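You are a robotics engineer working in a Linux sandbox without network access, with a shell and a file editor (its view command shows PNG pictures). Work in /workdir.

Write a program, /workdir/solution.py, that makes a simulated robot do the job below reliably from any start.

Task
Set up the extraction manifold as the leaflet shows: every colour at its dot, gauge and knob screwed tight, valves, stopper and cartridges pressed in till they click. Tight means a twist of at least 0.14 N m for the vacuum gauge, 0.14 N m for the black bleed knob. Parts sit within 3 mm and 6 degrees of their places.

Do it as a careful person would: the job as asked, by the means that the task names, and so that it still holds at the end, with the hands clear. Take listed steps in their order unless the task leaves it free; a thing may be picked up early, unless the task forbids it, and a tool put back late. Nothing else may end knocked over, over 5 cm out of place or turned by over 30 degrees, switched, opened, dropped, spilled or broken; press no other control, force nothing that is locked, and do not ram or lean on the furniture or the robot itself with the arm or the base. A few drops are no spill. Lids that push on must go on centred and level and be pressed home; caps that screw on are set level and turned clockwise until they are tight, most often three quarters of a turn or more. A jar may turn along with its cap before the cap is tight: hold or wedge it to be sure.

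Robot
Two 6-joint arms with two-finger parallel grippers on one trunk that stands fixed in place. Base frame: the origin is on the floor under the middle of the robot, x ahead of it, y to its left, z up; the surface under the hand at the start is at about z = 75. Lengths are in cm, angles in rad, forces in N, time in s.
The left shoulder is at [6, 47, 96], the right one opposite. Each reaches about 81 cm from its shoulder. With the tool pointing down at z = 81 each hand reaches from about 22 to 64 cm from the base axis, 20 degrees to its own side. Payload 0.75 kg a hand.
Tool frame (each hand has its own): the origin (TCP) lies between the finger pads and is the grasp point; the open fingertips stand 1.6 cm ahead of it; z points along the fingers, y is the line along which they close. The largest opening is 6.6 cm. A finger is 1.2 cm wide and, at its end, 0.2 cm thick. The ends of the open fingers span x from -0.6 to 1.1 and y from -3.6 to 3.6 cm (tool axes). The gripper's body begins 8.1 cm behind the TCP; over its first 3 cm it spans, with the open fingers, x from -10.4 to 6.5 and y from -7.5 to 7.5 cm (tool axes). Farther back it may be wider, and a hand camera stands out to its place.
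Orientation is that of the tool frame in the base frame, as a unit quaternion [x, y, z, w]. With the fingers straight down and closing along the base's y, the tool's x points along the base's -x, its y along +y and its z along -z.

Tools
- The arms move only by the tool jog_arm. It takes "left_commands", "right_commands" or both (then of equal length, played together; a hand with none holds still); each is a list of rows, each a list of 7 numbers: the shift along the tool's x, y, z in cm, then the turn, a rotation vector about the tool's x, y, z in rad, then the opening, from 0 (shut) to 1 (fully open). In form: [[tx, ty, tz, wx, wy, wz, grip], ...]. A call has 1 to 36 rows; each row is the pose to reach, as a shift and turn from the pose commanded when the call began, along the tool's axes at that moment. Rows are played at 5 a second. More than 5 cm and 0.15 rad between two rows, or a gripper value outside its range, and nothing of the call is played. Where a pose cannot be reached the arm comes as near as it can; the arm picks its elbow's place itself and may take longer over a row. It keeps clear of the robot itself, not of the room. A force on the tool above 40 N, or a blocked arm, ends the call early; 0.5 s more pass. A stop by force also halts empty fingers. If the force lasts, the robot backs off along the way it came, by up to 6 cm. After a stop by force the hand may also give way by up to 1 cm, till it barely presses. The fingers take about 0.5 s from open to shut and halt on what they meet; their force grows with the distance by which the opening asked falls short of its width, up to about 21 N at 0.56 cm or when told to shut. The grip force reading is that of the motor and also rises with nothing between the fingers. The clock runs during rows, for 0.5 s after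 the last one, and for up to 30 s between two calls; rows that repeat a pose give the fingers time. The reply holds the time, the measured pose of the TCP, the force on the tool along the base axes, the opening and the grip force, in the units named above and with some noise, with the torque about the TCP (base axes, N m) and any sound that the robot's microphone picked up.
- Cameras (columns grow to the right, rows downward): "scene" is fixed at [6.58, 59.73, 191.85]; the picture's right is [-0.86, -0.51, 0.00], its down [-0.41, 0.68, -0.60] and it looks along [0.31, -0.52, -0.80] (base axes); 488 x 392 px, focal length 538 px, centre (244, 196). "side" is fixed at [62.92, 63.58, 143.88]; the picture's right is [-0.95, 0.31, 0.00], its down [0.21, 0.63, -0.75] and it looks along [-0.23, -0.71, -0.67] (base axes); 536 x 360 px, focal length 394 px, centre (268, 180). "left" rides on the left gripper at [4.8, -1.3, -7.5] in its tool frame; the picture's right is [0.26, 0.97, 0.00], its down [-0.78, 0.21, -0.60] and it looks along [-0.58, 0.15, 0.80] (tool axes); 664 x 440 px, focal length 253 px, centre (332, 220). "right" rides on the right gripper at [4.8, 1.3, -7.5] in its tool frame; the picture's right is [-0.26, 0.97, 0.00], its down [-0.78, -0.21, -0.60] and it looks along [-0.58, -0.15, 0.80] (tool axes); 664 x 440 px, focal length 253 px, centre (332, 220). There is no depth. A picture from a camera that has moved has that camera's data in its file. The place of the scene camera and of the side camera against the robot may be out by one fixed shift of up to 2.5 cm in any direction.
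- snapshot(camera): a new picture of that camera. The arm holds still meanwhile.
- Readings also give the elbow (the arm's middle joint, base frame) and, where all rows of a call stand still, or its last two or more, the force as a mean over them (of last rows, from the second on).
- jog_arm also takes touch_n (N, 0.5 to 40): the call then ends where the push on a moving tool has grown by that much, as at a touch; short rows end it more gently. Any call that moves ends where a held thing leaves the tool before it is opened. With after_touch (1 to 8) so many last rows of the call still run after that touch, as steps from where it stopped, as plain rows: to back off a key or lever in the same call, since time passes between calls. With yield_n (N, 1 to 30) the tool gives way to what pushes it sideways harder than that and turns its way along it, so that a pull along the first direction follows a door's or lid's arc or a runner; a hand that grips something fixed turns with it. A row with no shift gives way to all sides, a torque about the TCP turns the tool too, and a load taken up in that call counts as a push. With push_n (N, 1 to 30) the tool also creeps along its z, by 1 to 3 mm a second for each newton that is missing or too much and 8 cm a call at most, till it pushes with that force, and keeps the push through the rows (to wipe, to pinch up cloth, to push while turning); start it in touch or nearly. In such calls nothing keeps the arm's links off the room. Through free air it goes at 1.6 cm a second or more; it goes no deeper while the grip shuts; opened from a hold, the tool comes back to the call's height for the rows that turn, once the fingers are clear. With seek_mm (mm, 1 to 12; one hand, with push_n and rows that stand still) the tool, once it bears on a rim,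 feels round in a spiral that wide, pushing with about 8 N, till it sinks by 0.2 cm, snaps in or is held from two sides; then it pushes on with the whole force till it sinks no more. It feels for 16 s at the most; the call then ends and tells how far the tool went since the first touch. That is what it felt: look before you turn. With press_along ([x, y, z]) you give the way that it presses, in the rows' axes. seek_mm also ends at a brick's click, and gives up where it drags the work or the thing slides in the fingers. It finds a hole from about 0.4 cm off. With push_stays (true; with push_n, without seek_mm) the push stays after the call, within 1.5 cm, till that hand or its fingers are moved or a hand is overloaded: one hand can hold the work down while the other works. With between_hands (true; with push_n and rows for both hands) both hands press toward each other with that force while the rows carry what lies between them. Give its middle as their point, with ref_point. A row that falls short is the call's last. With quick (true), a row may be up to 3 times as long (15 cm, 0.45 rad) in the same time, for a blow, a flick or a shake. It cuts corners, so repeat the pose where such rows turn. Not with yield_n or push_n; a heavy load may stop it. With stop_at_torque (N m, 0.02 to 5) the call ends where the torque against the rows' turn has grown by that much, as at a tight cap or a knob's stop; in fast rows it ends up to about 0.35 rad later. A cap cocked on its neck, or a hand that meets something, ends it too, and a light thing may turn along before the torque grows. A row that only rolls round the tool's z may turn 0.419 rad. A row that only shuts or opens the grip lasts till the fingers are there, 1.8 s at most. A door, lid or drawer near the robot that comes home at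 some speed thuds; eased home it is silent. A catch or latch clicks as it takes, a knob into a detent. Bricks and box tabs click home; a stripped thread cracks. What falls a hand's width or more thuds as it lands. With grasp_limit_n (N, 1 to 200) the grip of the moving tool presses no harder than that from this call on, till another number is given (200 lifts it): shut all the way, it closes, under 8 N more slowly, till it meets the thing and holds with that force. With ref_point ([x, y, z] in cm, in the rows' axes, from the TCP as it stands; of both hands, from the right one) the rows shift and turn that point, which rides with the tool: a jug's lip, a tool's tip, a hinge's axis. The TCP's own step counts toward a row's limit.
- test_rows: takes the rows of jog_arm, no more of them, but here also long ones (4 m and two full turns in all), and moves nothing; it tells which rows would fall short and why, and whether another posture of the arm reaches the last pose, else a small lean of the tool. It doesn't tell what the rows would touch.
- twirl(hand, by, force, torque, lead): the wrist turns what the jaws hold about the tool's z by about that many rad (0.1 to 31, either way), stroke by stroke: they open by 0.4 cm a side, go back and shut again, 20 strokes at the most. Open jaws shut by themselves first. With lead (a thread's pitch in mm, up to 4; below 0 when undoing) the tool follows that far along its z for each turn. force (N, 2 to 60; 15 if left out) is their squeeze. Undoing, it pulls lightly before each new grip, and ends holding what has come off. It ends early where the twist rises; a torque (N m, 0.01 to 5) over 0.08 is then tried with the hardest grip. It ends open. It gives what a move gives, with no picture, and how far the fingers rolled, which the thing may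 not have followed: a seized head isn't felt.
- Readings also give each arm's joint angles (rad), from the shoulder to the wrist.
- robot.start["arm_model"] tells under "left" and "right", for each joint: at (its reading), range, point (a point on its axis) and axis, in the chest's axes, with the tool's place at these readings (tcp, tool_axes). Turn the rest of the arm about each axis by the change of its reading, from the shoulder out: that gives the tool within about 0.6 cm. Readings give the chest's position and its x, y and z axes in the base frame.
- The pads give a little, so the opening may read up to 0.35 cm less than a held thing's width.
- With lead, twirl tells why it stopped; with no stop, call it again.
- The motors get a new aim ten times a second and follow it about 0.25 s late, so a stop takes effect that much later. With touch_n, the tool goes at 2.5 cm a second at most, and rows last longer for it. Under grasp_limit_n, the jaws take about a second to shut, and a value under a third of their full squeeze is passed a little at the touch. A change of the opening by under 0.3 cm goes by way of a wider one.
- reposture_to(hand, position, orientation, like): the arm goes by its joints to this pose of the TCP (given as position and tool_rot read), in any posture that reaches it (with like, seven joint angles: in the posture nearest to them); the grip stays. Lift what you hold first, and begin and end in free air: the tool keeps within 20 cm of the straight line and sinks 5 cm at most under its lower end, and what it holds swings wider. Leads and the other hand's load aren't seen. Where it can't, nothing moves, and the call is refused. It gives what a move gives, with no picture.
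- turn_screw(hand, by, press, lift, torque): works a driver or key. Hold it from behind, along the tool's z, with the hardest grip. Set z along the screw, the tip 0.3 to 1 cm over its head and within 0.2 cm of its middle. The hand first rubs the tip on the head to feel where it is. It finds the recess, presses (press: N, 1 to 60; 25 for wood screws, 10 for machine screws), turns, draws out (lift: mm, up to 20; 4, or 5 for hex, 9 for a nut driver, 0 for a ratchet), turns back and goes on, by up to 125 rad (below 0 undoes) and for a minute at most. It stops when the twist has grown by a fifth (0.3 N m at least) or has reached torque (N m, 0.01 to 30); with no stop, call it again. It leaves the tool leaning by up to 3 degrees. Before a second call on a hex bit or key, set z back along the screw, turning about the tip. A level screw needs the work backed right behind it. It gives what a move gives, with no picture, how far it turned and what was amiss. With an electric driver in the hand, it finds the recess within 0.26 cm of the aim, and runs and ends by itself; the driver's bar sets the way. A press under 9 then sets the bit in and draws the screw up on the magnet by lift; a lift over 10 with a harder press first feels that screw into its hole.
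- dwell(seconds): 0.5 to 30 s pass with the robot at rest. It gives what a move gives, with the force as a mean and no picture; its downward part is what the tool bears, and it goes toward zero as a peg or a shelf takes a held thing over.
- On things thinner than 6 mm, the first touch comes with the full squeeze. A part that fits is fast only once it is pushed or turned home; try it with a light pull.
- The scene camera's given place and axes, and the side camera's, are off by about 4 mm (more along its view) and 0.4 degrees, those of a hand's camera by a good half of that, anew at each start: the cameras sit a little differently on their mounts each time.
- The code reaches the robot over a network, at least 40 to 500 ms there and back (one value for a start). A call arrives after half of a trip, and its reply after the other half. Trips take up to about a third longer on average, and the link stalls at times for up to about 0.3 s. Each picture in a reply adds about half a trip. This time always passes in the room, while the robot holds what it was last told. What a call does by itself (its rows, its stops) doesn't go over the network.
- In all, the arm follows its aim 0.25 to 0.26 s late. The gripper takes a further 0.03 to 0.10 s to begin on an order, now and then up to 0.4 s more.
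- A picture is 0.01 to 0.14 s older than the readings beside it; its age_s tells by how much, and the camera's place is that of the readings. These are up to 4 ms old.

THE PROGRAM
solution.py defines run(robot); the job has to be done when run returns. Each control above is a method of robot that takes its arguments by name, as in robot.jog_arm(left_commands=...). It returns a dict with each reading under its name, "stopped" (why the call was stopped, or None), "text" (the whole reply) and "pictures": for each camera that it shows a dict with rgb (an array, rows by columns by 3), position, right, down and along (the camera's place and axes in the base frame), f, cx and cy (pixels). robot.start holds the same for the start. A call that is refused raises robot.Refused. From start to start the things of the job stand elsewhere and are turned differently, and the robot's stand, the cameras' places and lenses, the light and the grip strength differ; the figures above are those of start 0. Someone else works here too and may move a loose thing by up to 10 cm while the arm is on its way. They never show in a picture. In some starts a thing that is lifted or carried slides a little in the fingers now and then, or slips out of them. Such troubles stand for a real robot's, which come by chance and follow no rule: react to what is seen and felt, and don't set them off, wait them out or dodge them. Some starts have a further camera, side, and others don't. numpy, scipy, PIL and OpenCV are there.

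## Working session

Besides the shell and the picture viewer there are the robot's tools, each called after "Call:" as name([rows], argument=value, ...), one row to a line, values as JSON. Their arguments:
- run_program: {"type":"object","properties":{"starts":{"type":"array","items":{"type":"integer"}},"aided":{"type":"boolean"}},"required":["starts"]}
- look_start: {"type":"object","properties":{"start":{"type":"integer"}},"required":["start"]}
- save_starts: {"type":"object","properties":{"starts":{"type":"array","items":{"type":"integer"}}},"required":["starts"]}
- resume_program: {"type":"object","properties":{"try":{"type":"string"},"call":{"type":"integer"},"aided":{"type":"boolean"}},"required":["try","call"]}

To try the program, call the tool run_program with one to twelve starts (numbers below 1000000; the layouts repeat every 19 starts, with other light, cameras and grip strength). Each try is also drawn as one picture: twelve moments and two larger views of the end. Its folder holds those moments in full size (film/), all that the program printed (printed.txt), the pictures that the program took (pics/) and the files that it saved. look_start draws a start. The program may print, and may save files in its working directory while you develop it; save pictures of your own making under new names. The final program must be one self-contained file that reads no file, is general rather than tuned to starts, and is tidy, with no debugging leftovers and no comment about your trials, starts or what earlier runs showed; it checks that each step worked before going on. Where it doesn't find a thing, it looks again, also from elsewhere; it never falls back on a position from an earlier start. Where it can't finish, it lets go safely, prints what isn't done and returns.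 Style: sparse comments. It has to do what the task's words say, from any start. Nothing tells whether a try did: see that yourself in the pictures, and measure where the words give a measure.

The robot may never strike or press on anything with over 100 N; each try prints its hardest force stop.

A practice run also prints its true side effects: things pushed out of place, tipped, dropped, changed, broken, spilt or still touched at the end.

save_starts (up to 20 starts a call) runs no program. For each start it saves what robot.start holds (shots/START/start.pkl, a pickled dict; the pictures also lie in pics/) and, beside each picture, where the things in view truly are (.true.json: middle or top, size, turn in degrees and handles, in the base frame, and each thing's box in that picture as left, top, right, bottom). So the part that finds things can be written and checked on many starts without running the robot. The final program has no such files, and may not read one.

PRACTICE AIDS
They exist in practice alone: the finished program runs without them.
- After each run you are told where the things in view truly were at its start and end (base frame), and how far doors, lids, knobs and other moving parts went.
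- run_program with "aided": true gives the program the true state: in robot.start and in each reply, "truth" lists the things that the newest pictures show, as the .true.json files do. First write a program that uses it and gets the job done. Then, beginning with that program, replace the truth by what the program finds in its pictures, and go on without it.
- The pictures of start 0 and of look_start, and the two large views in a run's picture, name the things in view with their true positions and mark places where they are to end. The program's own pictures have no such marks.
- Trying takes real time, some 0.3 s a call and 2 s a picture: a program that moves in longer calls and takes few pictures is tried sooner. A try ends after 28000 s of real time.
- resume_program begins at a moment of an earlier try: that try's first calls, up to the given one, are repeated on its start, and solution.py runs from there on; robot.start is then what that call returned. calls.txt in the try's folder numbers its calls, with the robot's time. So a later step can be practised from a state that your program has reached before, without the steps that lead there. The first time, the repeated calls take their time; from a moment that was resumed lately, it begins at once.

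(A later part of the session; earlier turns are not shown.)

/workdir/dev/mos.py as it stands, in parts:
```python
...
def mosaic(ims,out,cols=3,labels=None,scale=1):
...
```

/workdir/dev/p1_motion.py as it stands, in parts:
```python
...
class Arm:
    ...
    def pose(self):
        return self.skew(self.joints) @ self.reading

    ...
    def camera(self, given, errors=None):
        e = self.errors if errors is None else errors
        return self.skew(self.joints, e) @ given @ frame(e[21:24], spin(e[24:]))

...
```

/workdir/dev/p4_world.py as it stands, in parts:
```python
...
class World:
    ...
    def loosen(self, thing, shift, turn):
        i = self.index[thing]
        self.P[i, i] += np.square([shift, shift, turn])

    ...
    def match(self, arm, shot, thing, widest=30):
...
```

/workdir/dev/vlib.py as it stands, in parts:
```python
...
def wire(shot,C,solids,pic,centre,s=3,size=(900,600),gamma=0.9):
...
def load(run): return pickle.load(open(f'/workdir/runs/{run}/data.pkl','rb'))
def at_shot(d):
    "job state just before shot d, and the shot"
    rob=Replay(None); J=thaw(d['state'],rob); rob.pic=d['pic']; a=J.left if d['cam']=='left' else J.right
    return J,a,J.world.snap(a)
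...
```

```bash
cd /workdir/dev; sed -n 1,340p p6_job.py
```

```text
# ---------------------------------------------------------------- the job

SCREW_PLACE, FILL_PLACE = np.array([26.5, 12., np.pi / 2]), np.array([26.5, -2.5, np.pi / 2])
VIEWS = {"left": [(52, 17, 0.4), (55, 20, -1.4), (62, 4, -0.5), (40, -8, -1.)],
         "right": [(57, -38, -0.6), (57, -40, 1.4), (58, -18, 0.6), (40, -12, 1.)]}


def view(target, facing, distance, tilt=0.55):
    """The tool pose from which the hand camera has the target in the free part of its picture."""
    T = tool([0, 0, 0], facing, tilt - 0.33)
    return shifted(T, target - distance * (np.sin(tilt) * flat(facing) - np.cos(tilt) * UP) - at(T, [4.8, 0, -7.5]))


def upright(T, hold, tip):
    """The tool pose near T in which a held part stands upright with its lower end at `tip`."""
    axis = np.cross(T[:3, :3] @ hold[:3, 2], UP)
    R = spin(axis / np.sinc(np.arcsin(np.linalg.norm(axis)) / np.pi)) @ T[:3, :3]
    return frame(tip - R @ hold[:3, 3], R)


def holding(part, P, facing, lean):
    """The tool pose that has a part standing at P between its pads."""
    return pinch(at(P, [0, 0, part.grasp]), facing, lean, 0.05 if part.kind in PORTS else 0.27)


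class Hands:
    """Looking, travelling, gripping and dragging."""

    def __init__(self, robot):
        self.link = Link(robot)
        self.left, self.right = self.arms = [Arm(self.link, name) for name in ("left", "right")]
        self.world = World(self.link, self.arms)
        self.troubles = Trouble, robot.Refused
        self.drags, self.shot, self.taken_at, self.taken_level = 0, None, None, 0.

    def rest_pose(self, arm):
        side = np.sign(arm.shoulder[1])
        return tool([30, 42 * side, 104], -0.2 * side)

    def use(self, arm):
        for other in self.arms:
            if other is not arm and np.linalg.norm(other.pose[:3, 3] - self.rest_pose(other)[:3, 3]) > 4:
                self.travel(other, self.rest_pose(other))

    def within_reach(self, arm, T):
        for _ in range(30):
            if arm.solve(T, 0., 0.5) is not None:
                return T
            T = shifted(T, -0.7 * flat(arm.bearing(at(T, [0, 0, -HAND]))))
        raise Trouble(f"the {arm.name} arm cannot get near {np.round(T[:3, 3], 1)}")

    def outline(self, arm):
        points = hand_points(min(arm.read("opening"), FULL_OPEN))
        return points if arm.load is None else np.vstack([points, at(arm.hold, shell(arm.load.blocks))])

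    def clear(self, arm, T):
        """T, or a pose near it that is within reach and over all that stands there."""
        ground = Ground(self.world, 1.2)
        for _ in range(2):
            T = self.within_reach(arm, shifted(T, max(ground.depth(at(T, self.outline(arm))).max() + 1.5, 0) * UP))
        return T

    def travel(self, arm, T, step=4.):
        """Rises, crosses over all that stands in the way, and sinks to T."""
        start, end = arm.joints, arm.solve(T)
        if end is None:
            raise Trouble(f"the {arm.name} arm cannot reach {np.round(T[:3, 3], 1)}")
        ground, points = Ground(self.world, 1.2), self.outline(arm)
        n = int(np.abs((end - start) * [55, 35, 35, 20, 20, 12]).max() / 2) + 2
        poses = [arm.skew(q) @ arm.forward(q) for q in np.linspace(start, end, n)]
        for _ in range(2):
            need = np.array([P[2, 3] + max(ground.depth(at(P, points)).max() + 1.5, 0) for P in poses])
            need = np.max([need, np.r_[need[1:], 0], np.r_[0, need[:-1]]], 0)
            need = np.minimum(np.maximum.accumulate(need), np.maximum.accumulate(need[::-1])[::-1])
            poses = [self.within_reach(arm, shifted(P, (z - P[2, 3]) * UP)) for P, z in zip(poses, need)]
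        poses = poses[:-1:2] + poses[-1:]
        ends = [self.within_reach(arm, shifted(P, t * (Q[2, 3] - P[2, 3]) * UP))
                for P, Q in ((arm.pose, poses[0]), (T, poses[-1])) for t in (0.5, 0.75)]
        route = ends[:2] * int(poses[0][2, 3] - arm.pose[2, 3] > 6) + poses + ends[:1:-1] * int(poses[-1][2, 3] - T[2, 3] > 6)
        self.go(arm, *route, T, step=step)

    def go(self, arm, *poses, step=3.):
        self.check(arm, arm.move(*poses, step=step))

    def check(self, arm, stopped):
        load = arm.load
        if load is not None and (arm.read("opening") < 0.3 or "left the tool" in str(stopped)):
            arm.load = None
            if isinstance(load, Part):
                load.rest(None, arm.pose @ arm.hold)
            else:
                load.level = 0.
                self.world.put(load, arm.pose @ arm.hold, 2., 0.2)
            checkpoint(self, 'dropped ' + load.name)  #D
            raise Trouble(f"the {load.name} slipped out of the fingers")
        if stopped:
            raise Trouble(f"the {arm.name} arm was stopped: {stopped}")

    def look(self, arm, *things):
        """Takes a picture and updates the things from it. Returns those that it showed."""
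        self.shot = self.world.snap(arm)
        seen = [thing for thing in things if self.world.sight(arm, self.shot, thing)]
        note('look', arm.name, [t.name[:3] + ('+' if t in seen else '-') for t in things], *[self.world.x[self.world.index[t]] for t in seen[:2]])  #D
        return seen

    def look_at(self, arm, target, facing, distance, *things):
        self.use(arm)
        self.travel(arm, self.clear(arm, view(np.array(target, float), facing, distance)), 4.5)
        return self.look(arm, *things)

    def nearer_arm(self, point):
        return min(self.arms, key=lambda arm: np.linalg.norm(arm.shoulder[:2] - point[:2]))

    def find(self, thing):
        """Looks for a thing where it was, then from all round."""
        world, group = self.world, self.world.joined(thing)
        if thing.known:
            p = at(world.pose(thing), [0, 0, 3])
            arm = self.nearer_arm(p)
            for turn, distance in ((0, 34), (0.6, 40), (-0.6, 30)):
                if self.look_at(arm, p, arm.bearing(p) + turn, distance, *group):
                    return
        for x, y in [(x, y) for y in (-15, -35, 8, 28) for x in (38, 58)]:
            arm = self.nearer_arm(np.array([x, y]))
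            if self.look_at(arm, [x, y, world.bench + 2], arm.bearing([x, y]) * 0.6, 38, *group):
                return
        raise Trouble(f"the {thing.name} is not to be seen")

    def survey(self):
        world = self.world
        for arm in self.arms:
            arm.reposture(self.rest_pose(arm))
        for arm in self.arms:
            for x, y, facing in VIEWS[arm.name]:
                self.look_at(arm, [x, y, world.bench + 2], facing, 38, *world.things)
        for thing in world.things:
            if not thing.known:
                self.find(thing)
        for arm, holder in ((self.right, world.valves), (self.left, world.tubes)):
            self.use(arm)
            p = at(world.pose(holder), [0, 0, 24]) - [8, 0, 0]
            for turn in (-2., -0.7, 0.7, 2.):
                self.travel(arm, self.within_reach(arm, tool(p, arm.bearing(p) + turn)))
                self.look(arm, *(thing for thing in world.things if not thing.loose))
            note('mount', arm.errors[21:24], np.sqrt(np.diag(world.P))[world.index[arm][21:24]])  #D

    def close_in(self, arm, thing, aim, heights, part=None):
        """Comes down on the pose that `aim` gives, looking at the thing from each height."""
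        before = aim()
        for k, height in enumerate(heights):
            T = shifted(aim(), height * UP)
            if k:
                self.go(arm, T)
            else:
                self.travel(arm, self.within_reach(arm, T))
            if not self.look(arm, thing) and not k:
                self.find(thing)
                raise Trouble(f"the {thing.name} was not where expected")
            if part is not None:
                self.world.locate(arm, self.shot, part)
            if np.linalg.norm(aim()[:3, 3] - before[:3, 3]) > 2.5:
                raise Trouble(f"the {thing.name} has moved")
        self.go(arm, aim(), step=1.5)
        note('at', (arm.pose[:3, 3] - aim()[:3, 3]))  #D

    def close(self, arm, width):
        before, opening = arm.read("opening"), arm.jaws(0, grasp_limit_n=200)
        note('close', width, opening, arm.read('grip_force'))  #D
        if not width - 0.55 < opening < width + 0.3:
            arm.jaws(before)
            raise Trouble(f"the {arm.name} fingers closed to {opening} cm instead of {width}")

    def take_hold(self, thing, grip):
        arm = grip.arm
        self.use(arm)
        arm.jaws(grip.opening)
        self.close_in(arm, thing, lambda: self.world.pose(thing) @ grip.T, (9, 3.5))
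        self.close(arm, grip.width)

    def drag(self, thing, grips, wish, shortfall, enough):
        world = self.world
        for _ in range(8):
            if shortfall(world.x[world.index[thing]]) <= enough:
                return
            self.drags += 1
            grip, way = plan_drag(world, thing, grips, wish, shortfall, self.drags)
            note('drag', thing.name, grip.arm.name, grip.T[:3, 3], grip.facing, grip.lean, grip.motion, way[0], way[-1], plan_drag.best[0], len(plan_drag.best[3]))  #D
            arm, first = grip.arm, world.pose(thing)
            self.take_hold(thing, grip)
            error = world.pose(thing)[:3, 3] - first[:3, 3]
            poses = [frame([x, y, world.bench + 0.1] + error * (1 - k / len(way)), rot_z(yaw)) for k, (x, y, yaw) in enumerate(way)]
            try:
                self.go(arm, *[T @ grip.T for T in poses], step=1.2)
            finally:
                arm.relax()
                note('dragged', arm.pose[:3, 3] - (poses[-1] @ grip.T)[:3, 3], arm.read('opening'))  #D
                world.put(thing, arm.pose @ inv(grip.T), 0.7, 0.06)
                arm.jaws(grip.opening)
            self.travel(arm, self.within_reach(arm, shifted(arm.pose, 9 * UP)))
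            if not self.look(arm, thing):
                self.find(thing)
        raise Trouble(f"the {thing.name} does not follow the hand")

    def best_hold(self, arm, part, P, lean, rise, ground):
        """The cost and facing of the best way to hold a part that stands at P."""
        points, out = hand_points(part.width + 0.9), []
        for facing in arm.bearing(P[:3, 3]) + np.linspace(-1.5, 1.5, 31):
            T = holding(part, P, facing, lean)
            wrist = at(T, [0, 0, -HAND]) - arm.shoulder
            far, roll = np.linalg.norm(wrist + rise * UP), abs(wrap(facing - heading(wrist)))
            touching = [np.sqrt((g.depth(at(T, points)) > -0.1).sum()) for g in ground]
            out.append((1e3 * (far > WRIST_REACH or (lean > 0 and roll > 1.2)) + roll + 10 * touching[0] + touching[1], facing))
        return min(out)

    def pick(self, arm, part, goal, headroom):
        """Takes a part from its holder. Returns a tool pose that would hold it at the goal."""
        world = self.world
        if part.home is None:
            self.recover(part)
        self.use(arm)
        rise = part.home.mouth - part.home.seat + 0.9
        ground, options = [Ground(world, margin, part) for margin in (0.2, 0.7)], []
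        for lean in np.arange(0, 0.75, 0.07):
            (a, here), (b, there) = (self.best_hold(arm, part, P, lean, r, ground) for P, r in ((world.where(part), rise), (goal, headroom)))
            options.append((a + b + 8 * lean, lean, here, there))
        cost, lean, here, there = min(options)
        note('pick', part.name, round(cost, 1), lean, round(here, 2), round(there, 2))  #D
        if cost > 1e3:
            raise Trouble(f"the {part.name} is out of reach")
        arm.jaws(part.width + 1.3)
        self.close_in(arm, part.home, lambda: holding(part, world.where(part), here, lean), (10, 3.2), part)
        P = world.where(part)
        part.rest(None, P)
        self.close(arm, part.width)
        self.lift(arm, part, P, rise)
        return holding(part, goal, there, lean)

    def lift(self, arm, load, P, rise):
        arm.load, arm.hold, self.taken_at = load, inv(arm.pose) @ P, arm.pose
        self.rise(arm, rise)
        self.look(arm)
        self.world.in_hand(arm, self.shot)

    def part_aim(self, arm, thing, mouth, T):
        return lambda height: upright(T, arm.hold, at(self.world.pose(thing), mouth) + height * UP)

    def thing_aim(self, arm, level):
        return lambda height: self.world.pose(self.world.chamber) @ frame((level + height) * UP) @ inv(arm.hold)

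    def offset(self, arm, aim):
        """How far the lower end of the load is from the mouth that it is aimed at."""
        return (arm.pose @ arm.hold)[:3, 3] - (aim(0) @ arm.hold)[:3, 3]

    def bring(self, arm, thing, aim, heights):
        """Carries the load over its place and lowers it, looking from each height but the last."""
        if np.linalg.norm(self.offset(arm, aim)[:2]) > 1.5:
            self.travel(arm, self.within_reach(arm, aim(heights[0])))
        else:
            self.go(arm, self.within_reach(arm, aim(heights[0])), step=1.)
        for k, height in enumerate(heights[1:]):
            before = aim(0)
            self.look(arm, thing)
            self.world.in_hand(arm, self.shot)
            if np.linalg.norm(nudge(before, aim(0), before[:3, 3]) * [1, 1, 1, 8, 8, 8]) > 0.8:
                self.travel(arm, self.within_reach(arm, aim(heights[k])), 1.5)
                self.look(arm, thing)
                self.world.in_hand(arm, self.shot)
            self.go(arm, self.within_reach(arm, aim(height)), step=0.7)
        note('miss', self.offset(arm, aim), unspin((arm.pose @ inv(aim(0)))[:3, :3]))  #D

    def enter(self, arm, thing, aim, first, depth):
        """Starts the load into its opening, feeling round for it where it stands on the edge."""
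        for height in (first, 2.5, 2.5):
            self.bring(arm, thing, aim, (height, 1.4, 0.4))
            self.go(arm, aim(-depth), step=0.4)
            note('entered', self.offset(arm, aim))  #D
            if self.offset(arm, aim)[2] > -0.6 * depth:
                ring = [shifted(aim(-depth), 0.35 * flat(a)) for a in np.arange(9) * np.pi / 4]
                self.check(arm, arm.press(aim(-depth), 1, ring + [aim(-depth)]))
                note('felt', self.offset(arm, aim))  #D
            if self.offset(arm, aim)[2] < -0.6 * depth:
                return
        raise Trouble(f"the {arm.load.name} does not go in")

    def let_go(self, arm, width):
        arm.relax()
        arm.jaws(width, grasp_limit_n=200)
        arm.load = None

    def rise(self, arm, height):
        self.go(arm, self.within_reach(arm, shifted(arm.pose, height * UP)), step=1.5)

    def inspect(self, arm, part):
        """How far from its seat a part stands that was just let go. It counts as lost where it is not seen."""
        world, thing, seat = self.world, part.home, part.place
        p = at(world.where(part), [0, 0, part.grasp])
        for turn in (None, 0.5, -0.5):
            if turn is None:
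                self.look(arm, thing)
            else:
                self.look_at(arm, p, arm.bearing(p) + turn, 18, thing)
            if world.locate(arm, self.shot, part, 0, 0.08, 0.25, 0.05):
                note('inspect', at(part.place, [0, 0, part.grasp]) - at(seat, [0, 0, part.grasp]))  #D
                return at(part.place, [0, 0, part.grasp]) - at(seat, [0, 0, part.grasp])
        part.rest(None, world.where(part))
        raise Trouble(f"the {part.name} is not in its place")

    def put_back(self, arm, T):
        """Stands the held part in its place in the holder."""
        part = arm.load
        holder, seat = part.slot
        aim = self.part_aim(arm, holder, np.r_[seat[:2], holder.mouth], T)
        self.enter(arm, holder, aim, 4, min(holder.mouth - holder.seat, 1.5))
        self.go(arm, aim(holder.seat - holder.mouth + 0.1), step=0.7)
        self.let_go(arm, part.width + 1.1)
        part.rest(holder, frame(seat))
        self.rise(arm, 4)

    def recover(self, part):
        if not getattr(part, 'sought', 0):
            part.sought = 1
            p = np.r_[part.place[:2, 3], self.world.bench + 2]
            arm = self.nearer_arm(p)
            for turn, distance in ((0, 30), (0.8, 38), (-0.8, 38)):
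                self.look_at(arm, p, arm.bearing(p) + turn, distance)
            note('lost', part.name, part.place[:3, 3], TRUTH.get(next((n for n in TRUTH if all(w in n for w in part.name.split())), '')))
        raise Trouble(f"the {part.name} is lost")

    def clear_hands(self):
        """After a trouble: puts down what is still held and lifts the hands clear."""
        for arm in self.arms:
            try:
                if arm.load is not None:
                    self.go(arm, self.clear(arm, arm.pose), step=1.)
                    if isinstance(arm.load, Part):
                        self.put_back(arm, self.taken_at)
                    else:
                        self.travel(arm, self.taken_at)
```

```bash
cd /workdir/dev; sed -n 341,663p p6_job.py; cat dbg.py e8.py
```

```text
                        arm.load.level = self.taken_level
                        self.world.put(arm.load, arm.pose @ arm.hold, 0.5, 0.05)
            except self.troubles as trouble:
                print(trouble)
            try:
                if isinstance(arm.load, Part):
                    arm.load.rest(None, arm.pose @ arm.hold)
                if arm.grip == 0:
                    self.let_go(arm, arm.read("opening") + 1.1)
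                if self.clear(arm, arm.pose)[2, 3] > arm.pose[2, 3] + 0.1:
                    self.go(arm, self.clear(arm, arm.pose), step=1.)
            except self.troubles as trouble:
                print(trouble)


class Job(Hands):
    def move_chamber(self, wish):
        chamber, grips, z = self.world.chamber, [], RIM - 1.3
        for arm, side, flip in itertools.product(self.arms, (1, -1), (0, np.pi)):
            grips += [Grip(arm, [x, side * 4.59, z], flip, 0, 0.6, 3., "slide") for x in (-6, 0, 6)]
            grips += [Grip(arm, [side * 10.97, 0, z], flip + np.pi / 2, 0, 0.6, 3., motion) for motion in ("slide", (-side * 9.8, 0, 0))]

        def shortfall(states):
            off = states - wish
            return np.maximum(np.hypot(off[..., 0], off[..., 1]) - 0.3, 0) + 15 * np.maximum(np.abs(wrap(2 * off[..., 2])) - 0.3, 0)

        self.drag(chamber, grips, wish, shortfall, 1.8)

    def find_knob(self):
        world, arm = self.world, self.left
        knob = world.parts["knob"] = Part("knob")
        knob.rest(world.stand, frame([-3.5, 0, world.stand.seat]))
        sightings = 0
        for turn in (0.9, -0.9, 0.3, -0.3):
            p = at(world.where(knob), [0, 0, 2])
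            self.look_at(arm, p, arm.bearing(p) + turn, 22, world.stand)
            sightings += world.locate(arm, self.shot, knob, 2.)
            if sightings == 2:
                break
        if not sightings:
            knob.rest(None, world.where(knob))

    def start_thread(self, arm, part, stud):
        world, chamber = self.world, self.world.chamber
        T = self.pick(arm, part, world.pose(chamber) @ frame(stud), 1.)
        T = frame(T[:3, 3], rot_z(arm.bearing(T[:3, 3]) + 1.1 - heading(-T[:2, 0])) @ T[:3, :3])
        aim = self.part_aim(arm, chamber, stud, T)
        for first in (6, 2.5, 2.5):
            self.bring(arm, chamber, aim, (first, 1.5, 0.3))
            if np.linalg.norm(self.offset(arm, aim)[:2]) < 0.22:
                break
        pivot = at(world.pose(chamber), stud)
        turning = [nudged(aim(-0.25), np.r_[0, 0, 0, 0, 0, -a], pivot) for a in np.arange(1, 22) * 0.11]
        self.check(arm, arm.press(aim(-0.25), 3, turning))
        note('started', self.offset(arm, aim))  #D
        part.rest(chamber, frame(stud - 0.25 * UP))
        self.let_go(arm, part.width + 1.1)

    def regrip(self, arm, part, stud):
        """Rolls the open hand back and centres it on the part."""
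        world = self.world
        if arm.roll(-2.6, stop_at_torque=0.2):
            self.rise(arm, 4)
            arm.roll(-2.6)
        world.loosen(world.chamber, 0.25, 0.02)
        self.look(arm, world.chamber)
        if not world.locate(arm, self.shot, part, 0, 0.2, 0.3):
            self.rise(arm, 4)
            self.inspect(arm, part)
        p = at(world.where(part), [0, 0, part.grasp + 0.05])
        part.place = frame([*stud[:2], part.place[2, 3]])
        T = pinch(p, arm.bearing(p) + 2.6, 0, 0)
        note('stroke', part.place[2, 3] - stud[2], nudge(T, arm.pose, p))  #D
        if np.linalg.norm(arm.pose[:2, 3] - T[:2, 3]) > 1.5:
            self.travel(arm, shifted(T, 3 * UP))
        if np.abs(nudge(T, arm.pose, p) * [1, 1, 0.6, 5, 5, 0]).max() > 0.15:
            self.go(arm, shifted(T, 0.6 * UP), T, step=0.5)

    def screw(self, name):
        world, arm, chamber = self.world, self.left, self.world.chamber
        part, stud = world.parts[name], np.array([PORTS[name], 0, STUD_TOP])
        if part.home is not chamber:
            self.move_chamber(SCREW_PLACE)
            self.start_thread(arm, part, stud)
        else:
            p = at(world.where(part), [0, 0, part.grasp + 4])
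            self.travel(arm, pinch(p, arm.bearing(p) + 2.6, 0, 0))
        for _ in range(12):
            self.regrip(arm, part, stud)
            arm.jaws(0, grasp_limit_n=40 / part.width)
            if arm.roll(2.6, 0.25, stop_at_torque=0.08) and self.tighten(arm):
                break
            self.let_go(arm, part.width + 1.5)
        else:
            raise Trouble(f"the {name} does not get tight")
        self.let_go(arm, part.width + 1.1)
        self.rise(arm, 5)
        self.inspect(arm, part)
        note('screwed', part.place[2, 3] - stud[2])  #D
        part.place = frame([*stud[:2], part.place[2, 3]])

    def tighten(self, arm):
        """Turns on with the hardest grip. True once the wrist is wound up by a twist of some 0.25 N m."""
        arm.jaws(0, grasp_limit_n=200)
        for _ in range(8):
            before = arm.joints[5]
            arm.roll(before + 0.036)
            note('tighten', arm.joints[5] - before, arm.command[5] - arm.joints[5], arm.read('ft_torque'))  #D
            if arm.command[5] - arm.joints[5] > 0.029:
                return True
        return False

    def fetch(self, thing, drags, lifts):
        """Drags the rack or the lid until a hand can lift it and set it on the chamber, and lifts it."""
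        world = self.world
        self.find(world.chamber)
        if not thing.level:
            self.move_chamber(FILL_PLACE)
        self.find(thing)
        goal = world.x[world.index[world.chamber]]
        lifts = [g for g in lifts if g.strain(goal, world.bench + RIM + 1)[0] == 0]
        if not lifts:
            raise Trouble("the chamber is out of reach")

        def shortfalls(states):
            ground = Ground(world, 1., thing)
            return np.array([g.strain(states, world.bench + 7)[0] +
                             np.sqrt((ground.depth(carried(states, g.points, world.bench + thing.level - 0.1)) > 0).sum(-1)) for g in lifts])

        if not thing.level:
            self.drag(thing, drags, goal + [17, 0, 0], lambda states: shortfalls(states).min(0), 0.8)
        state = world.x[world.index[thing]]
        awkward = [g.strain(state, world.bench)[1] + 2 * g.strain(goal, world.bench + RIM)[1] for g in lifts]
        grip = lifts[np.argmin(10 * shortfalls(state) + awkward)]
        note('lift', thing.name, grip.arm.name, grip.facing, shortfalls(state), np.array(awkward))  #D
        arm, p = grip.arm, at(world.pose(world.chamber), [0, 0, 6])
        self.look_at(arm, p, arm.bearing(p), 28, world.chamber)
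        self.take_hold(thing, grip)
        thing.known, self.taken_level = False, thing.level
        self.lift(arm, thing, world.pose(thing), 2.5)
        checkpoint(self, thing.name + ' held')  #D
        for aside in (11, 15, 8):
            self.travel(arm, self.clear(arm, shifted(self.thing_aim(arm, RIM)(1.5), [aside, 0, 0])))
            if self.look(arm, *world.joined(world.chamber)):
                break
        return arm

    def check_seat(self, arm, thing):
        """Makes sure that the rack or the lid lies level, centred and at its full depth."""
        world = self.world
        p = at(world.pose(world.chamber), [0, 0, 8])
        for turn in (0.4, -0.4, 0.9):
            self.look_at(arm, p, arm.bearing(p) + turn, 24, world.chamber)
            T = world.pose(world.chamber) @ frame(thing.level * UP)
            fit = Fit(self.shot, arm.camera(self.shot.T), thing.body, T, np.diag(np.square([0.4] * 3 + [0.04] * 3)), T[:3, 3],
                      world.scenery(thing))
            corners = np.array([[x, y, 0] for x in (-9, 9) for y in (-4, 4)])
            off = at(inv(T) @ fit.T, corners) - corners
            note('seat', thing.name, round(fit.share, 2), round(fit.count), np.abs(off).max(0), off[:, 2])  #D
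            if fit.share > 0.55 and fit.count > 30 and np.abs(off).max() < 0.5:
                self.look(arm, thing)
                return True
        return False

    def settled(self, thing, level):
        """Whether the rack or the lid, last let go over the chamber, has come to lie in its place."""
        world = self.world
        if np.linalg.norm((world.pose(thing) - world.pose(world.chamber))[:2, 3]) > 3:
            return False
        thing.level = level
        world.put(thing, world.pose(world.chamber), 0.2, 0.02)
        for _ in range(2):
            if self.check_seat(self.nearer_arm(world.pose(thing)[:3, 3]), thing):
                return True
            self.find(thing)
        return False

    def dip(self, arm, aim):
        """Starts the rack in with one corner first, and levels it along the walls."""
        world = self.world
        side = np.sign(at(inv(world.pose(world.chamber)), arm.shoulder)) * [1, 1, 0]
        corner = side * [10.5, 4.1, 0]

        def pose(roll, pitch, inward, depth):
            T = frame(corner - inward * side + (RIM - depth) * UP, spin([-side[1] * roll, side[0] * pitch, 0]))
            return world.pose(world.chamber) @ T @ frame(-corner) @ inv(arm.hold)

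        for _ in range(3):
            self.travel(arm, self.within_reach(arm, aim(3.5)), 2.)
            self.look(arm)
            world.in_hand(arm, self.shot)
            self.go(arm, pose(0.22, 0.08, 0.45, -0.9), pose(0.22, 0.08, 0.45, 0.85), pose(0.22, 0.08, -0.3, 0.9),
                    pose(0.22, 0, -0.3, 1.), pose(0.1, 0, -0.3, 1.1), pose(0, 0, -0.1, 1.3), aim(-1.5), step=0.4)
            self.look(arm)
            world.in_hand(arm, self.shot)
            note('dipped', self.offset(arm, aim), (arm.pose @ arm.hold)[:2, 2], arm.read('opening'))  #D
            if at(arm.pose @ arm.hold, shell(world.rack.body[:1]))[:, 2].max() < world.bench + RIM - 0.4:
                return
        raise Trouble("the rack does not go in")

    def set_rack(self):
        world, rack, chamber = self.world, self.world.rack, self.world.chamber
        drags = [Grip(arm, [end * 10.1, 0, 7.3], side * np.pi / 2, lean, 0.4, 2.4)
                 for arm, end, side, lean in itertools.product(self.arms, (1, -1), (1, -1), (0, 0.3, 0.55))]
        lifts = [Grip(arm, [0, 0, RACK_TOP + 0.2], facing, 0, 3.9, 5.4) for arm in self.arms for facing in (0, np.pi)]
        if self.settled(rack, FLOOR):
            return
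        arm = self.fetch(rack, drags, lifts)
        aim = self.thing_aim(arm, RIM)
        self.dip(arm, aim)
        # Any deeper, and the backs of the fingers wedge between the walls.
        self.go(arm, aim(FLOOR - RIM + 1.4), step=1.)
        note('down', self.offset(arm, aim), arm.read('opening'))  #D
        if self.offset(arm, aim)[2] > FLOOR - RIM + 2.6:
            raise Trouble("the rack sticks in the chamber")
        self.let_go(arm, 4.35)
        note('open', arm.read('opening'))  #D
        world.put(rack, world.pose(chamber))
        self.rise(arm, 8)
        if not self.settled(rack, FLOOR):
            raise Trouble("the rack is not seated")

    def set_tube(self, colour):
        world, arm, rack = self.world, self.left, self.world.rack
        part, seat = world.parts[f"{colour} tube"], frame([DOTS[colour], 0, TUBE_SEAT])
        T = self.pick(arm, part, world.pose(rack) @ seat, RIM - FLOOR + 0.5)
        aim = self.part_aim(arm, rack, [DOTS[colour], 0, RACK_TOP], T)
        self.enter(arm, rack, aim, 5.5, 1.5)
        self.go(arm, aim(TUBE_SEAT + 0.1 - RACK_TOP), step=0.8)
        note('down', self.offset(arm, aim))  #D
        self.let_go(arm, part.width + 0.9)
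        part.rest(rack, seat)
        self.rise(arm, 5)
        if self.inspect(arm, part)[2] > 0.5:
            raise Trouble(f"the {part.name} stands too high")

    def set_lid(self):
        world, lid, chamber = self.world, self.world.lid, self.world.chamber
        drags = [Grip(arm, [end * 8, 0, SOCKET_TOP + 0.15], facing, lean, 1.22, 2.2) for arm, end, facing, lean in
                 itertools.product(self.arms, (1, -1), np.arange(12) * np.pi / 6, (0, 0.3, 0.55, 0.78))]
        lifts = [Grip(arm, [0, 0, 2.55], facing, 0, 2.9, 4.6) for arm in self.arms for facing in (0, np.pi)]
        if self.settled(lid, RIM - PLUG):
            return
        arm = self.fetch(lid, drags, lifts)
        aim = self.thing_aim(arm, RIM)
        self.enter(arm, chamber, aim, 2.5, PLUG + 0.15)
        self.check(arm, arm.lean_on(6))
        note('down', self.offset(arm, aim), arm.read('opening'))  #D
        self.let_go(arm, 4.6)
        world.put(lid, world.pose(chamber))
        self.rise(arm, 5)
        if not self.settled(lid, RIM - PLUG):
            raise Trouble("the lid is not seated")

    def click_in(self, arm):
        """Presses harder and harder, short of what would make the part slide in the fingers."""
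        clicks = self.link.clicks
        for force, sink in ((6, 0.2), (2.5, 0.1), (3, 0), (3, 0)):
            self.check(arm, arm.lean_on(force, sink))
            if self.link.clicks > clicks:
                return True
        return False

    def plug(self, name, colour, level):
        world, arm, lid = self.world, self.right, self.world.lid
        part, mouth = world.parts[name], np.array([DOTS[colour], 0, level])
        T = self.pick(arm, part, world.pose(lid) @ frame(mouth), 3)
        aim = self.part_aim(arm, lid, mouth, T)
        for first in (4, 2.5, 2.5, 2.5, 2.5):
            self.bring(arm, lid, aim, (first, 1.3, 0.3))
            if np.linalg.norm(self.offset(arm, aim)[:2]) > 0.2:
                continue
            clicks = self.link.clicks
            self.go(arm, aim(-0.5), step=0.3)
            note('entered', self.offset(arm, aim))  #D
            if self.link.clicks > clicks or self.click_in(arm):
                break
            arm.relax()
            self.look(arm, lid)
            world.in_hand(arm, self.shot)
            note('no click', self.offset(arm, aim))  #D
        else:
            raise Trouble(f"the {name} does not click in")
        note('clicked', self.offset(arm, aim))  #D
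        for _ in range(2):
            if np.linalg.norm(self.offset(arm, aim)[:2]) > 0.13:
                arm.relax()
                self.go(arm, aim(self.offset(arm, aim)[2]))
                note('straightened', self.offset(arm, aim))  #D
        self.let_go(arm, part.width + 1.1)
        part.rest(lid, frame(mouth - TIP * UP))
        self.rise(arm, 4)
        self.inspect(arm, part)

    def far_first(self, arm, thing, colours):
        return sorted(colours, key=lambda c: -np.linalg.norm(at(self.world.pose(thing), [DOTS[c], 0, 0]) - arm.shoulder))

    def steps(self):
        yield "finding the things", self.survey
        yield "finding the knob", self.find_knob
        for name in PORTS:
            yield f"screwing on the {name}", self.screw, name
        yield "setting the rack in", self.set_rack
        for colour in self.far_first(self.left, self.world.chamber, COLOURS):
            yield f"setting the {colour} tube in", self.set_tube, colour
        yield "setting the lid on", self.set_lid
        for colour in self.far_first(self.right, self.world.chamber, DOTS):
            name = "stopper" if colour == "black" else f"{colour} valve"
            yield f"pressing the {name} in", self.plug, name, colour, SOCKET_TOP
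        for colour in self.far_first(self.right, self.world.chamber, COLOURS):
            name = f"{colour} cartridge"
            yield f"pressing the {name} in", self.plug, name, colour, SOCKET_TOP - TIP + SIZES["valve"][0]

    def attempt(self, title, step, *arguments):
        for _ in range(4):
            try:
                step(*arguments)
                return True
            except self.troubles as trouble:
                print(f"{title}: {trouble}")
                note('TROUBLE', title, trouble)  #D
                self.clear_hands()
        return False


import pickle, time, io, re, os, traceback
np.set_printoptions(linewidth=200,suppress=True,precision=2)
LOG=[]; SHOTS=[]; TRUTH={}; BASE=[0]
def note(*a):
    with open('notes.txt','a') as f: print(f'{BASE[0]+len(LOG)}/{len(SHOTS)}',*[round(float(x),2) if isinstance(x,(float,np.floating)) else x for x in a],file=f)
_call=Link.call
def _truth(r):
    t=r.get('truth')
    if t:
        for x in (t if isinstance(t,list) else t.get('things',[])): TRUTH[x['name']]=x
def extra(r):
    return ' | '.join(l for l in r['text'].split('\n') if l.strip() and not re.match(r'(left|right)_(position|tool_rot|force|mean force|ft_torque|opening|grip_force|joint angles|elbow)|chest|clock|truth|stops so far|(left|right) joints allow',l))
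def call(self,name,**o):
    r=_call(self,name,**o); _truth(r)
    LOG.append(dict(name=name,o=o,r={k:v for k,v in r.items() if k!='pictures'}))
    e=extra(r)
    if not re.fullmatch(QUIET,e): note('>>',name,e[:500])
    return r
QUIET=r''
Link.call=call
JOB=[]
def picture(self,camera,tag=''):
    r=self.robot.snapshot(camera=camera); _truth(r); p=r['pictures'][camera]
    LOG.append(dict(name='snapshot',o=camera,r={}))
    SHOTS.append(dict(cam=camera,tag=tag,n=BASE[0]+len(LOG),pic=p,r={k:v for k,v in self.now.items() if k!='pictures'},truth=r.get('truth'),state=freeze(JOB[0]) if JOB else None))
    return p
Link.picture=picture
def save(): pickle.dump(dict(log=LOG,shots=SHOTS),open('data.pkl','wb'))
def freeze(job):
    class P(pickle.Pickler):
        def persistent_id(s,o):
            if isinstance(o,type) and globals().get(o.__name__) is o: return o.__name__
            if o is job.link.robot: return 'ROBOT'
            if isinstance(o,Shot) or o is getattr(job,'troubles',0): return 'NONE'
    job.link.now={k:v for k,v in job.link.now.items() if k!='pictures'}
    f=io.BytesIO(); P(f,2).dump(job); return f.getvalue()
def thaw(data,robot):
    class U(pickle.Unpickler):
        def persistent_load(s,n): return robot if n=='ROBOT' else None if n=='NONE' else globals()[n]
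    job=U(io.BytesIO(data)).load(); W=job.world
    for p in W.parts.values():
        q=Part(p.kind,p.colour); p.__dict__.update({k:v for k,v in q.__dict__.items() if k not in ('home','place') and (k in ('body','blocks','length','width','grasp') or k not in p.__dict__)})
    job.troubles=(Trouble,getattr(robot,'Refused',Trouble)); job.link.clicks=getattr(job.link,'clicks',0); job.done=getattr(job,'done',[])
    for t,m in ((W.tubes,3.3),(W.valves,1.55),(W.cartridges,3.1)): t.mouth=m
    for t,q in ((W.chamber,make_chamber()),(W.rack,make_rack()),(W.lid,make_lid()),(W.stand,make_stand())):
        t.__dict__.update({k:v for k,v in q.__dict__.items() if k not in ('level','known','parts')})
    return job
def checkpoint(job,tag):
    n=BASE[0]+len(LOG); open(f'ck{n}.pkl','wb').write(freeze(job)); note(f'== checkpoint {n} {tag} t={job.link.now["clock"]}')
def begin(robot):
    if RESUME: 
        import base64,zlib
        job=thaw(zlib.decompress(base64.b64decode(RESUME[1])),robot); BASE[0]=RESUME[0]
    else: job=Job(robot); job.done=[]
    JOB[:]=[job]; return job
RESUME=None
def guarded(fn):
    def run(robot):
        try: fn(begin(robot))
        except Exception:
            note(traceback.format_exc()); print(traceback.format_exc()[-300:])
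        finally: save()
    return run
def whole(J,skip=0,stop=99):
    for k,(title,*step) in enumerate(J.steps()):
        if k<skip or k>=stop or title in J.done: continue
        note('##',k,title)
        ok=J.attempt(title,*step); J.done.append(title); checkpoint(J,title)
        if not ok:
            print('NOT DONE',title)
            if k<2 or 'rack' in title or 'lid' in title: break
    for a in J.arms: J.travel(a,J.rest_pose(a))


@guarded
def run(J):
    whole(J)
```

```bash
cd /workdir/dev; cat mos.py t16.py vlib.py nt.sh; ls ../runs | tail -20; grep -n "TROUBLE" ../runs/025_start1*/notes.txt | cut -c1-200
```

```text
import pickle,sys,numpy as np
from PIL import Image,ImageDraw
def mosaic(ims,out,cols=3,labels=None,scale=1):
    w=max(i.shape[1] for i in ims); h=max(i.shape[0] for i in ims)
    w=int(w*scale);h=int(h*scale)
    M=Image.new('RGB',(w*cols,h*((len(ims)+cols-1)//cols)))
    for j,i in enumerate(ims):
        im=Image.fromarray(np.ascontiguousarray(i))
        if scale!=1: im=im.resize((int(im.width*scale),int(im.height*scale)),Image.LANCZOS)
        if labels: ImageDraw.Draw(im).text((3,3),str(labels[j]),fill=(255,0,0))
        M.paste(im,(w*(j%cols),h*(j//cols)))
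    M.save(out)
if __name__=='__main__':
    D=pickle.load(open(sys.argv[1],'rb'))['shots']; idx=eval(sys.argv[2])
    mosaic([D[i]['pic']['rgb'] for i in idx],'/workdir/tmp/m.png',int(sys.argv[3]) if len(sys.argv)>3 else 3,[f"{i} {D[i]['tag']}" for i in idx],float(sys.argv[4]) if len(sys.argv)>4 else 1)
from vlib import *
import sys
D=load(sys.argv[1])['shots']; ims=[]
for i,n in eval(sys.argv[2]):
    J,a,shot=at_shot(D[i]); W=J.world; th=getattr(W,n); W.loosen(th,.1,.01)
    fit=W.match(a,shot,th); C=a.camera(shot.T)
    print(i,n,round(fit.share,2),round(fit.count),fit.x, W.x[W.index[th]], W.bench)
    ims.append(overlay(shot,C,None,D[i]['pic'],2,(700,500),fit))
mosaic(ims,'/workdir/tmp/m.png',2)
import os
for f in ('p1_motion.py','p2_vision.py','p3_models.py','p4_world.py','p5_room.py','p6_job.py','dbg.py'): exec(compile(open('/workdir/dev/'+f).read(),f,'exec'))
import pickle,json
from mos import mosaic
np.set_printoptions(linewidth=200,suppress=True,precision=2)
def darkmask(shot,pic):
    g=cv2.GaussianBlur(pic['rgb'].astype(np.float32),(0,0),1)
    return g
def overlay(shot,C,solids,pic,s=3,crop=None,fit=None):
    im=cv2.resize(pic['rgb'],None,fx=s,fy=s,interpolation=cv2.INTER_CUBIC)
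    im=(255*(im/255.)**0.75).astype(np.uint8)
    o=fit.outline if fit is not None else Outline(shot,C,solids,0.02)
    uv=shot.pixels(C,o.points)
    for k,p in enumerate((uv+0.5)*s-0.5):
        col=(0,255,0) if fit is None or fit.good[k]>0.5 else (255,0,0)
        cv2.circle(im,(int(round(p[0])),int(round(p[1]))),1,col,-1)
    if crop:
        c=((uv.min(0)+uv.max(0))/2*s).astype(int) if len(uv) else np.array([0,0])
        x=int(np.clip(c[0]-crop[0]//2,0,im.shape[1]-crop[0]));y=int(np.clip(c[1]-crop[1]//2,0,im.shape[0]-crop[1]))
        im=im[y:y+crop[1],x:x+crop[0]]
    return im

class Replay:
    def __init__(s,start): s.start=start
    def snapshot(s,camera): return {'pictures':{camera:s.pic}}
def setup(k):
    rob=Replay(pickle.load(open(f'/workdir/shots/{k%19}/start.pkl','rb'))); L=Link(rob); arms=[Arm(L,'left'),Arm(L,'right')]
    return rob,L,{a.name:a for a in arms},World(L,arms)
def wire(shot,C,solids,pic,centre,s=3,size=(900,600),gamma=0.9):
    im=cv2.resize(pic['rgb'],None,fx=s,fy=s,interpolation=cv2.INTER_CUBIC); im=(255*(im/255.)**gamma).astype(np.uint8)
    for x in solids:
        p,_=x.edges(C[:3,3],shot.f*0.8)
        for u in (shot.pixels(C,p[(p-C[:3,3])@C[:3,2]>1])+0.5)*s-0.5:
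            if abs(u).max()<1e4: cv2.circle(im,(int(round(u[0])),int(round(u[1]))),1,(255,0,0),-1)
    c=(shot.pixels(C,np.array(centre))*s).astype(int)
    x=int(np.clip(c[0]-size[0]//2,0,im.shape[1]-size[0]));y=int(np.clip(c[1]-size[1]//2,0,im.shape[0]-size[1]))
    return im[y:y+size[1],x:x+size[0]]
Link.call=_call
Link.picture=lambda s,c: s.robot.pic
def load(run): return pickle.load(open(f'/workdir/runs/{run}/data.pkl','rb'))
def at_shot(d):
    "job state just before shot d, and the shot"
    rob=Replay(None); J=thaw(d['state'],rob); rob.pic=d['pic']; a=J.left if d['cam']=='left' else J.right
    return J,a,J.world.snap(a)
def fake(k):
    "job with true layout k"
    from lay import layout
    rob=Replay(pickle.load(open(f'/workdir/shots/{k%19}/start.pkl','rb'))); J=Job(rob); W=J.world; o=layout(k%19); f=o['off']
    tr={'chamber':o['chamber']-np.r_[0.4*flat(o['chamber'][2])[:2],0],'rack':o.get('rack'),'lid':o.get('lid'),'tube holder':[57,28.5+f,0],'valve holder':[57.5,-33+f,0],'cartridge holder':[57.5,-40.5+f,0],'stand':[49.5,20.5+f,0]}
    for th in W.things: W.put(th,frame([*tr[th.name][:2],75],rot_z(tr[th.name][2])),.1,.01)
    for th,kind,cols in ((W.tubes,'tube','ybprg'),(W.valves,'valve','grspyb'),(W.cartridges,'cartridge','pgybr')):
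        for x,c in zip(th.slots,cols):
            p=Part('stopper') if c=='s' else Part(kind,[n for n in COLOURS if n[0]==c][0]); p.rest(th,frame([x,0,th.seat])); W.parts[p.name]=p
    for n,x in (('knob',-3.2),('gauge',3.5)): p=Part(n); p.rest(W.stand,frame([x,0,.5])); W.parts[n]=p
    return J
def note(*a): pass
#!/bin/bash
# nt.sh run [exclude regex] [include regex]
cat /workdir/runs/$1/notes.txt | grep -Ev ">> [a-z_]+ stops so far[^|]*$" | grep -Ev "${2:-XXXX}" | grep -E "${3:-.}" | sed -E 's/ +/ /g; s/\[ /[/g; s/ \]/]/g; s/([[ -])0\./\1./g' | cut -c1-${W:-220}
020_start0
021_start0
022_start0
023_start0
024_start101
024_start103
024_start104
024_start2
025_start105
025_start106
025_start107
025_start108
025_start109
025_start110
025_start111
025_start112
025_start113
025_start114
025_start115
025_start117
../runs/025_start107/notes.txt:140:240/57 TROUBLE setting the rack in the rack was not where expected
../runs/025_start107/notes.txt:146:249/61 TROUBLE setting the rack in the rack was not where expected
../runs/025_start107/notes.txt:152:258/65 TROUBLE setting the rack in the rack was not where expected
../runs/025_start107/notes.txt:158:267/69 TROUBLE setting the rack in the rack was not where expected
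../runs/025_start109/notes.txt:97:158/40 TROUBLE screwing on the gauge the gauge slipped out of the fingers
../runs/025_start109/notes.txt:102:166/43 TROUBLE screwing on the gauge the gauge is lost
../runs/025_start109/notes.txt:103:166/43 TROUBLE screwing on the gauge the gauge is lost
../runs/025_start109/notes.txt:104:166/43 TROUBLE screwing on the gauge the gauge is lost
../runs/025_start111/notes.txt:140:236/57 TROUBLE setting the rack in the rack was not where expected
../runs/025_start111/notes.txt:146:245/61 TROUBLE setting the rack in the rack was not where expected
../runs/025_start111/notes.txt:152:254/65 TROUBLE setting the rack in the rack was not where expected
../runs/025_start111/notes.txt:158:263/69 TROUBLE setting the rack in the rack was not where expected
../runs/025_start113/notes.txt:119:187/50 TROUBLE screwing on the gauge the gauge is not in its place
../runs/025_start113/notes.txt:124:194/53 TROUBLE screwing on the gauge the gauge is lost
../runs/025_start113/notes.txt:125:194/53 TROUBLE screwing on the gauge the gauge is lost
../runs/025_start113/notes.txt:126:194/53 TROUBLE screwing on the gauge the gauge is lost
../runs/025_start113/notes.txt:224:310/88 TROUBLE setting the green tube in the left fingers closed to 0.0 cm instead of 1.6
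../runs/025_start113/notes.txt:229:316/91 TROUBLE setting the green tube in the green tube is lost
../runs/025_start113/notes.txt:230:316/91 TROUBLE setting the green tube in the green tube is lost
../runs/025_start113/notes.txt:231:316/91 TROUBLE setting the green tube in the green tube is lost
../runs/025_start113/notes.txt:285:372/107 TROUBLE setting the lid on the left arm was stopped: stopped in row 14 (left hand): the held thing left the tool; the commanded pose is now the measured one
../runs/025_start115/notes.txt:122:186/51 TROUBLE screwing on the gauge the gauge is not in its place
../runs/025_start115/notes.txt:127:193/54 TROUBLE screwing on the gauge the gauge is lost
../runs/025_start115/notes.txt:128:193/54 TROUBLE screwing on the gauge the gauge is lost
../runs/025_start115/notes.txt:129:193/54 TROUBLE screwing on the gauge the gauge is lost
../runs/025_start115/notes.txt:144:215/61 TROUBLE setting the rack in the rack was not where expected
../runs/025_start115/notes.txt:150:224/65 TROUBLE setting the rack in the rack was not where expected
../runs/025_start117/notes.txt:272:370/100 TROUBLE setting the lid on the lid was not where expected
../runs/025_start117/notes.txt:280:384/104 TROUBLE setting the lid on the left fingers closed to 0.0 cm instead of 1.22
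```

```bash
cd /workdir/dev; cat > t18.py <<'E'
from vlib import *
import sys
ims=[]
for run,i,n in eval(sys.argv[1]):
    D=load(run)['shots']
    J,a,shot=at_shot(D[i]); W=J.world; th=getattr(W,n); W.loosen(th,.1,.01)
    fit=W.match(a,shot,th); C=a.camera(shot.T)
    print(run,i,n,round(fit.share,2),round(fit.count),round(fit.expected), W.x[W.index[th]], a.pose[:3,3])
    ims.append(wire(shot,C,th.solids,D[i]['pic'],W.pose(th)[:3,3],1,(664,440)))
mosaic(ims,'/workdir/tmp/m.png',2)
E
python t18.py "[('025_start107',55,'rack'),('025_start111',55,'rack'),('025_start115',59,'rack'),('025_start117',98,'lid')]"; ./nt.sh 025_start107 XXX . | sed -n 132,142p
```

```text
025_start107 55 rack 0.0 0 0 [ 66.58 -14.89  -1.51] [ 67.21 -25.28  92.23]
025_start111 55 rack 0.72 8 11 [ 66.01 -18.67  -1.33] [ 68.26 -28.99  91.88]
025_start115 59 rack 0.9 21 23 [ 63.48 -17.66  -1.31] [ 65.81 -27.61  92.12]
025_start117 98 lid 0.0 0 0 [63.98  9.44 -1.57] [63.62 17.63 88.51]
227/53 at [-.09 .09 -.24]
228/53 close .6 .57 32.7
230/53 dragged [-.21 .42 -.36] .57
233/54 look right ['cha+'] [26.44 -2.11 -1.54]
235/55 look right ['rac+'] [66.58 -14.89 -1.51]
235/55 drag rack right [10.1 -.24 8.21] 1.57 .55 free [64.54 -15.12 -1.51] [42.17 -17.62 -1.51] 19.54 1
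238/56 look right ['rac-']
240/57 look right ['rac+'] [66.57 -14.93 -1.51]
240/57 TROUBLE setting the rack in the rack was not where expected
242/58 look right ['cha+'] [26.46 -2.09 -1.54]
244/59 look right ['rac+'] [66.54 -14.93 -1.51]
```

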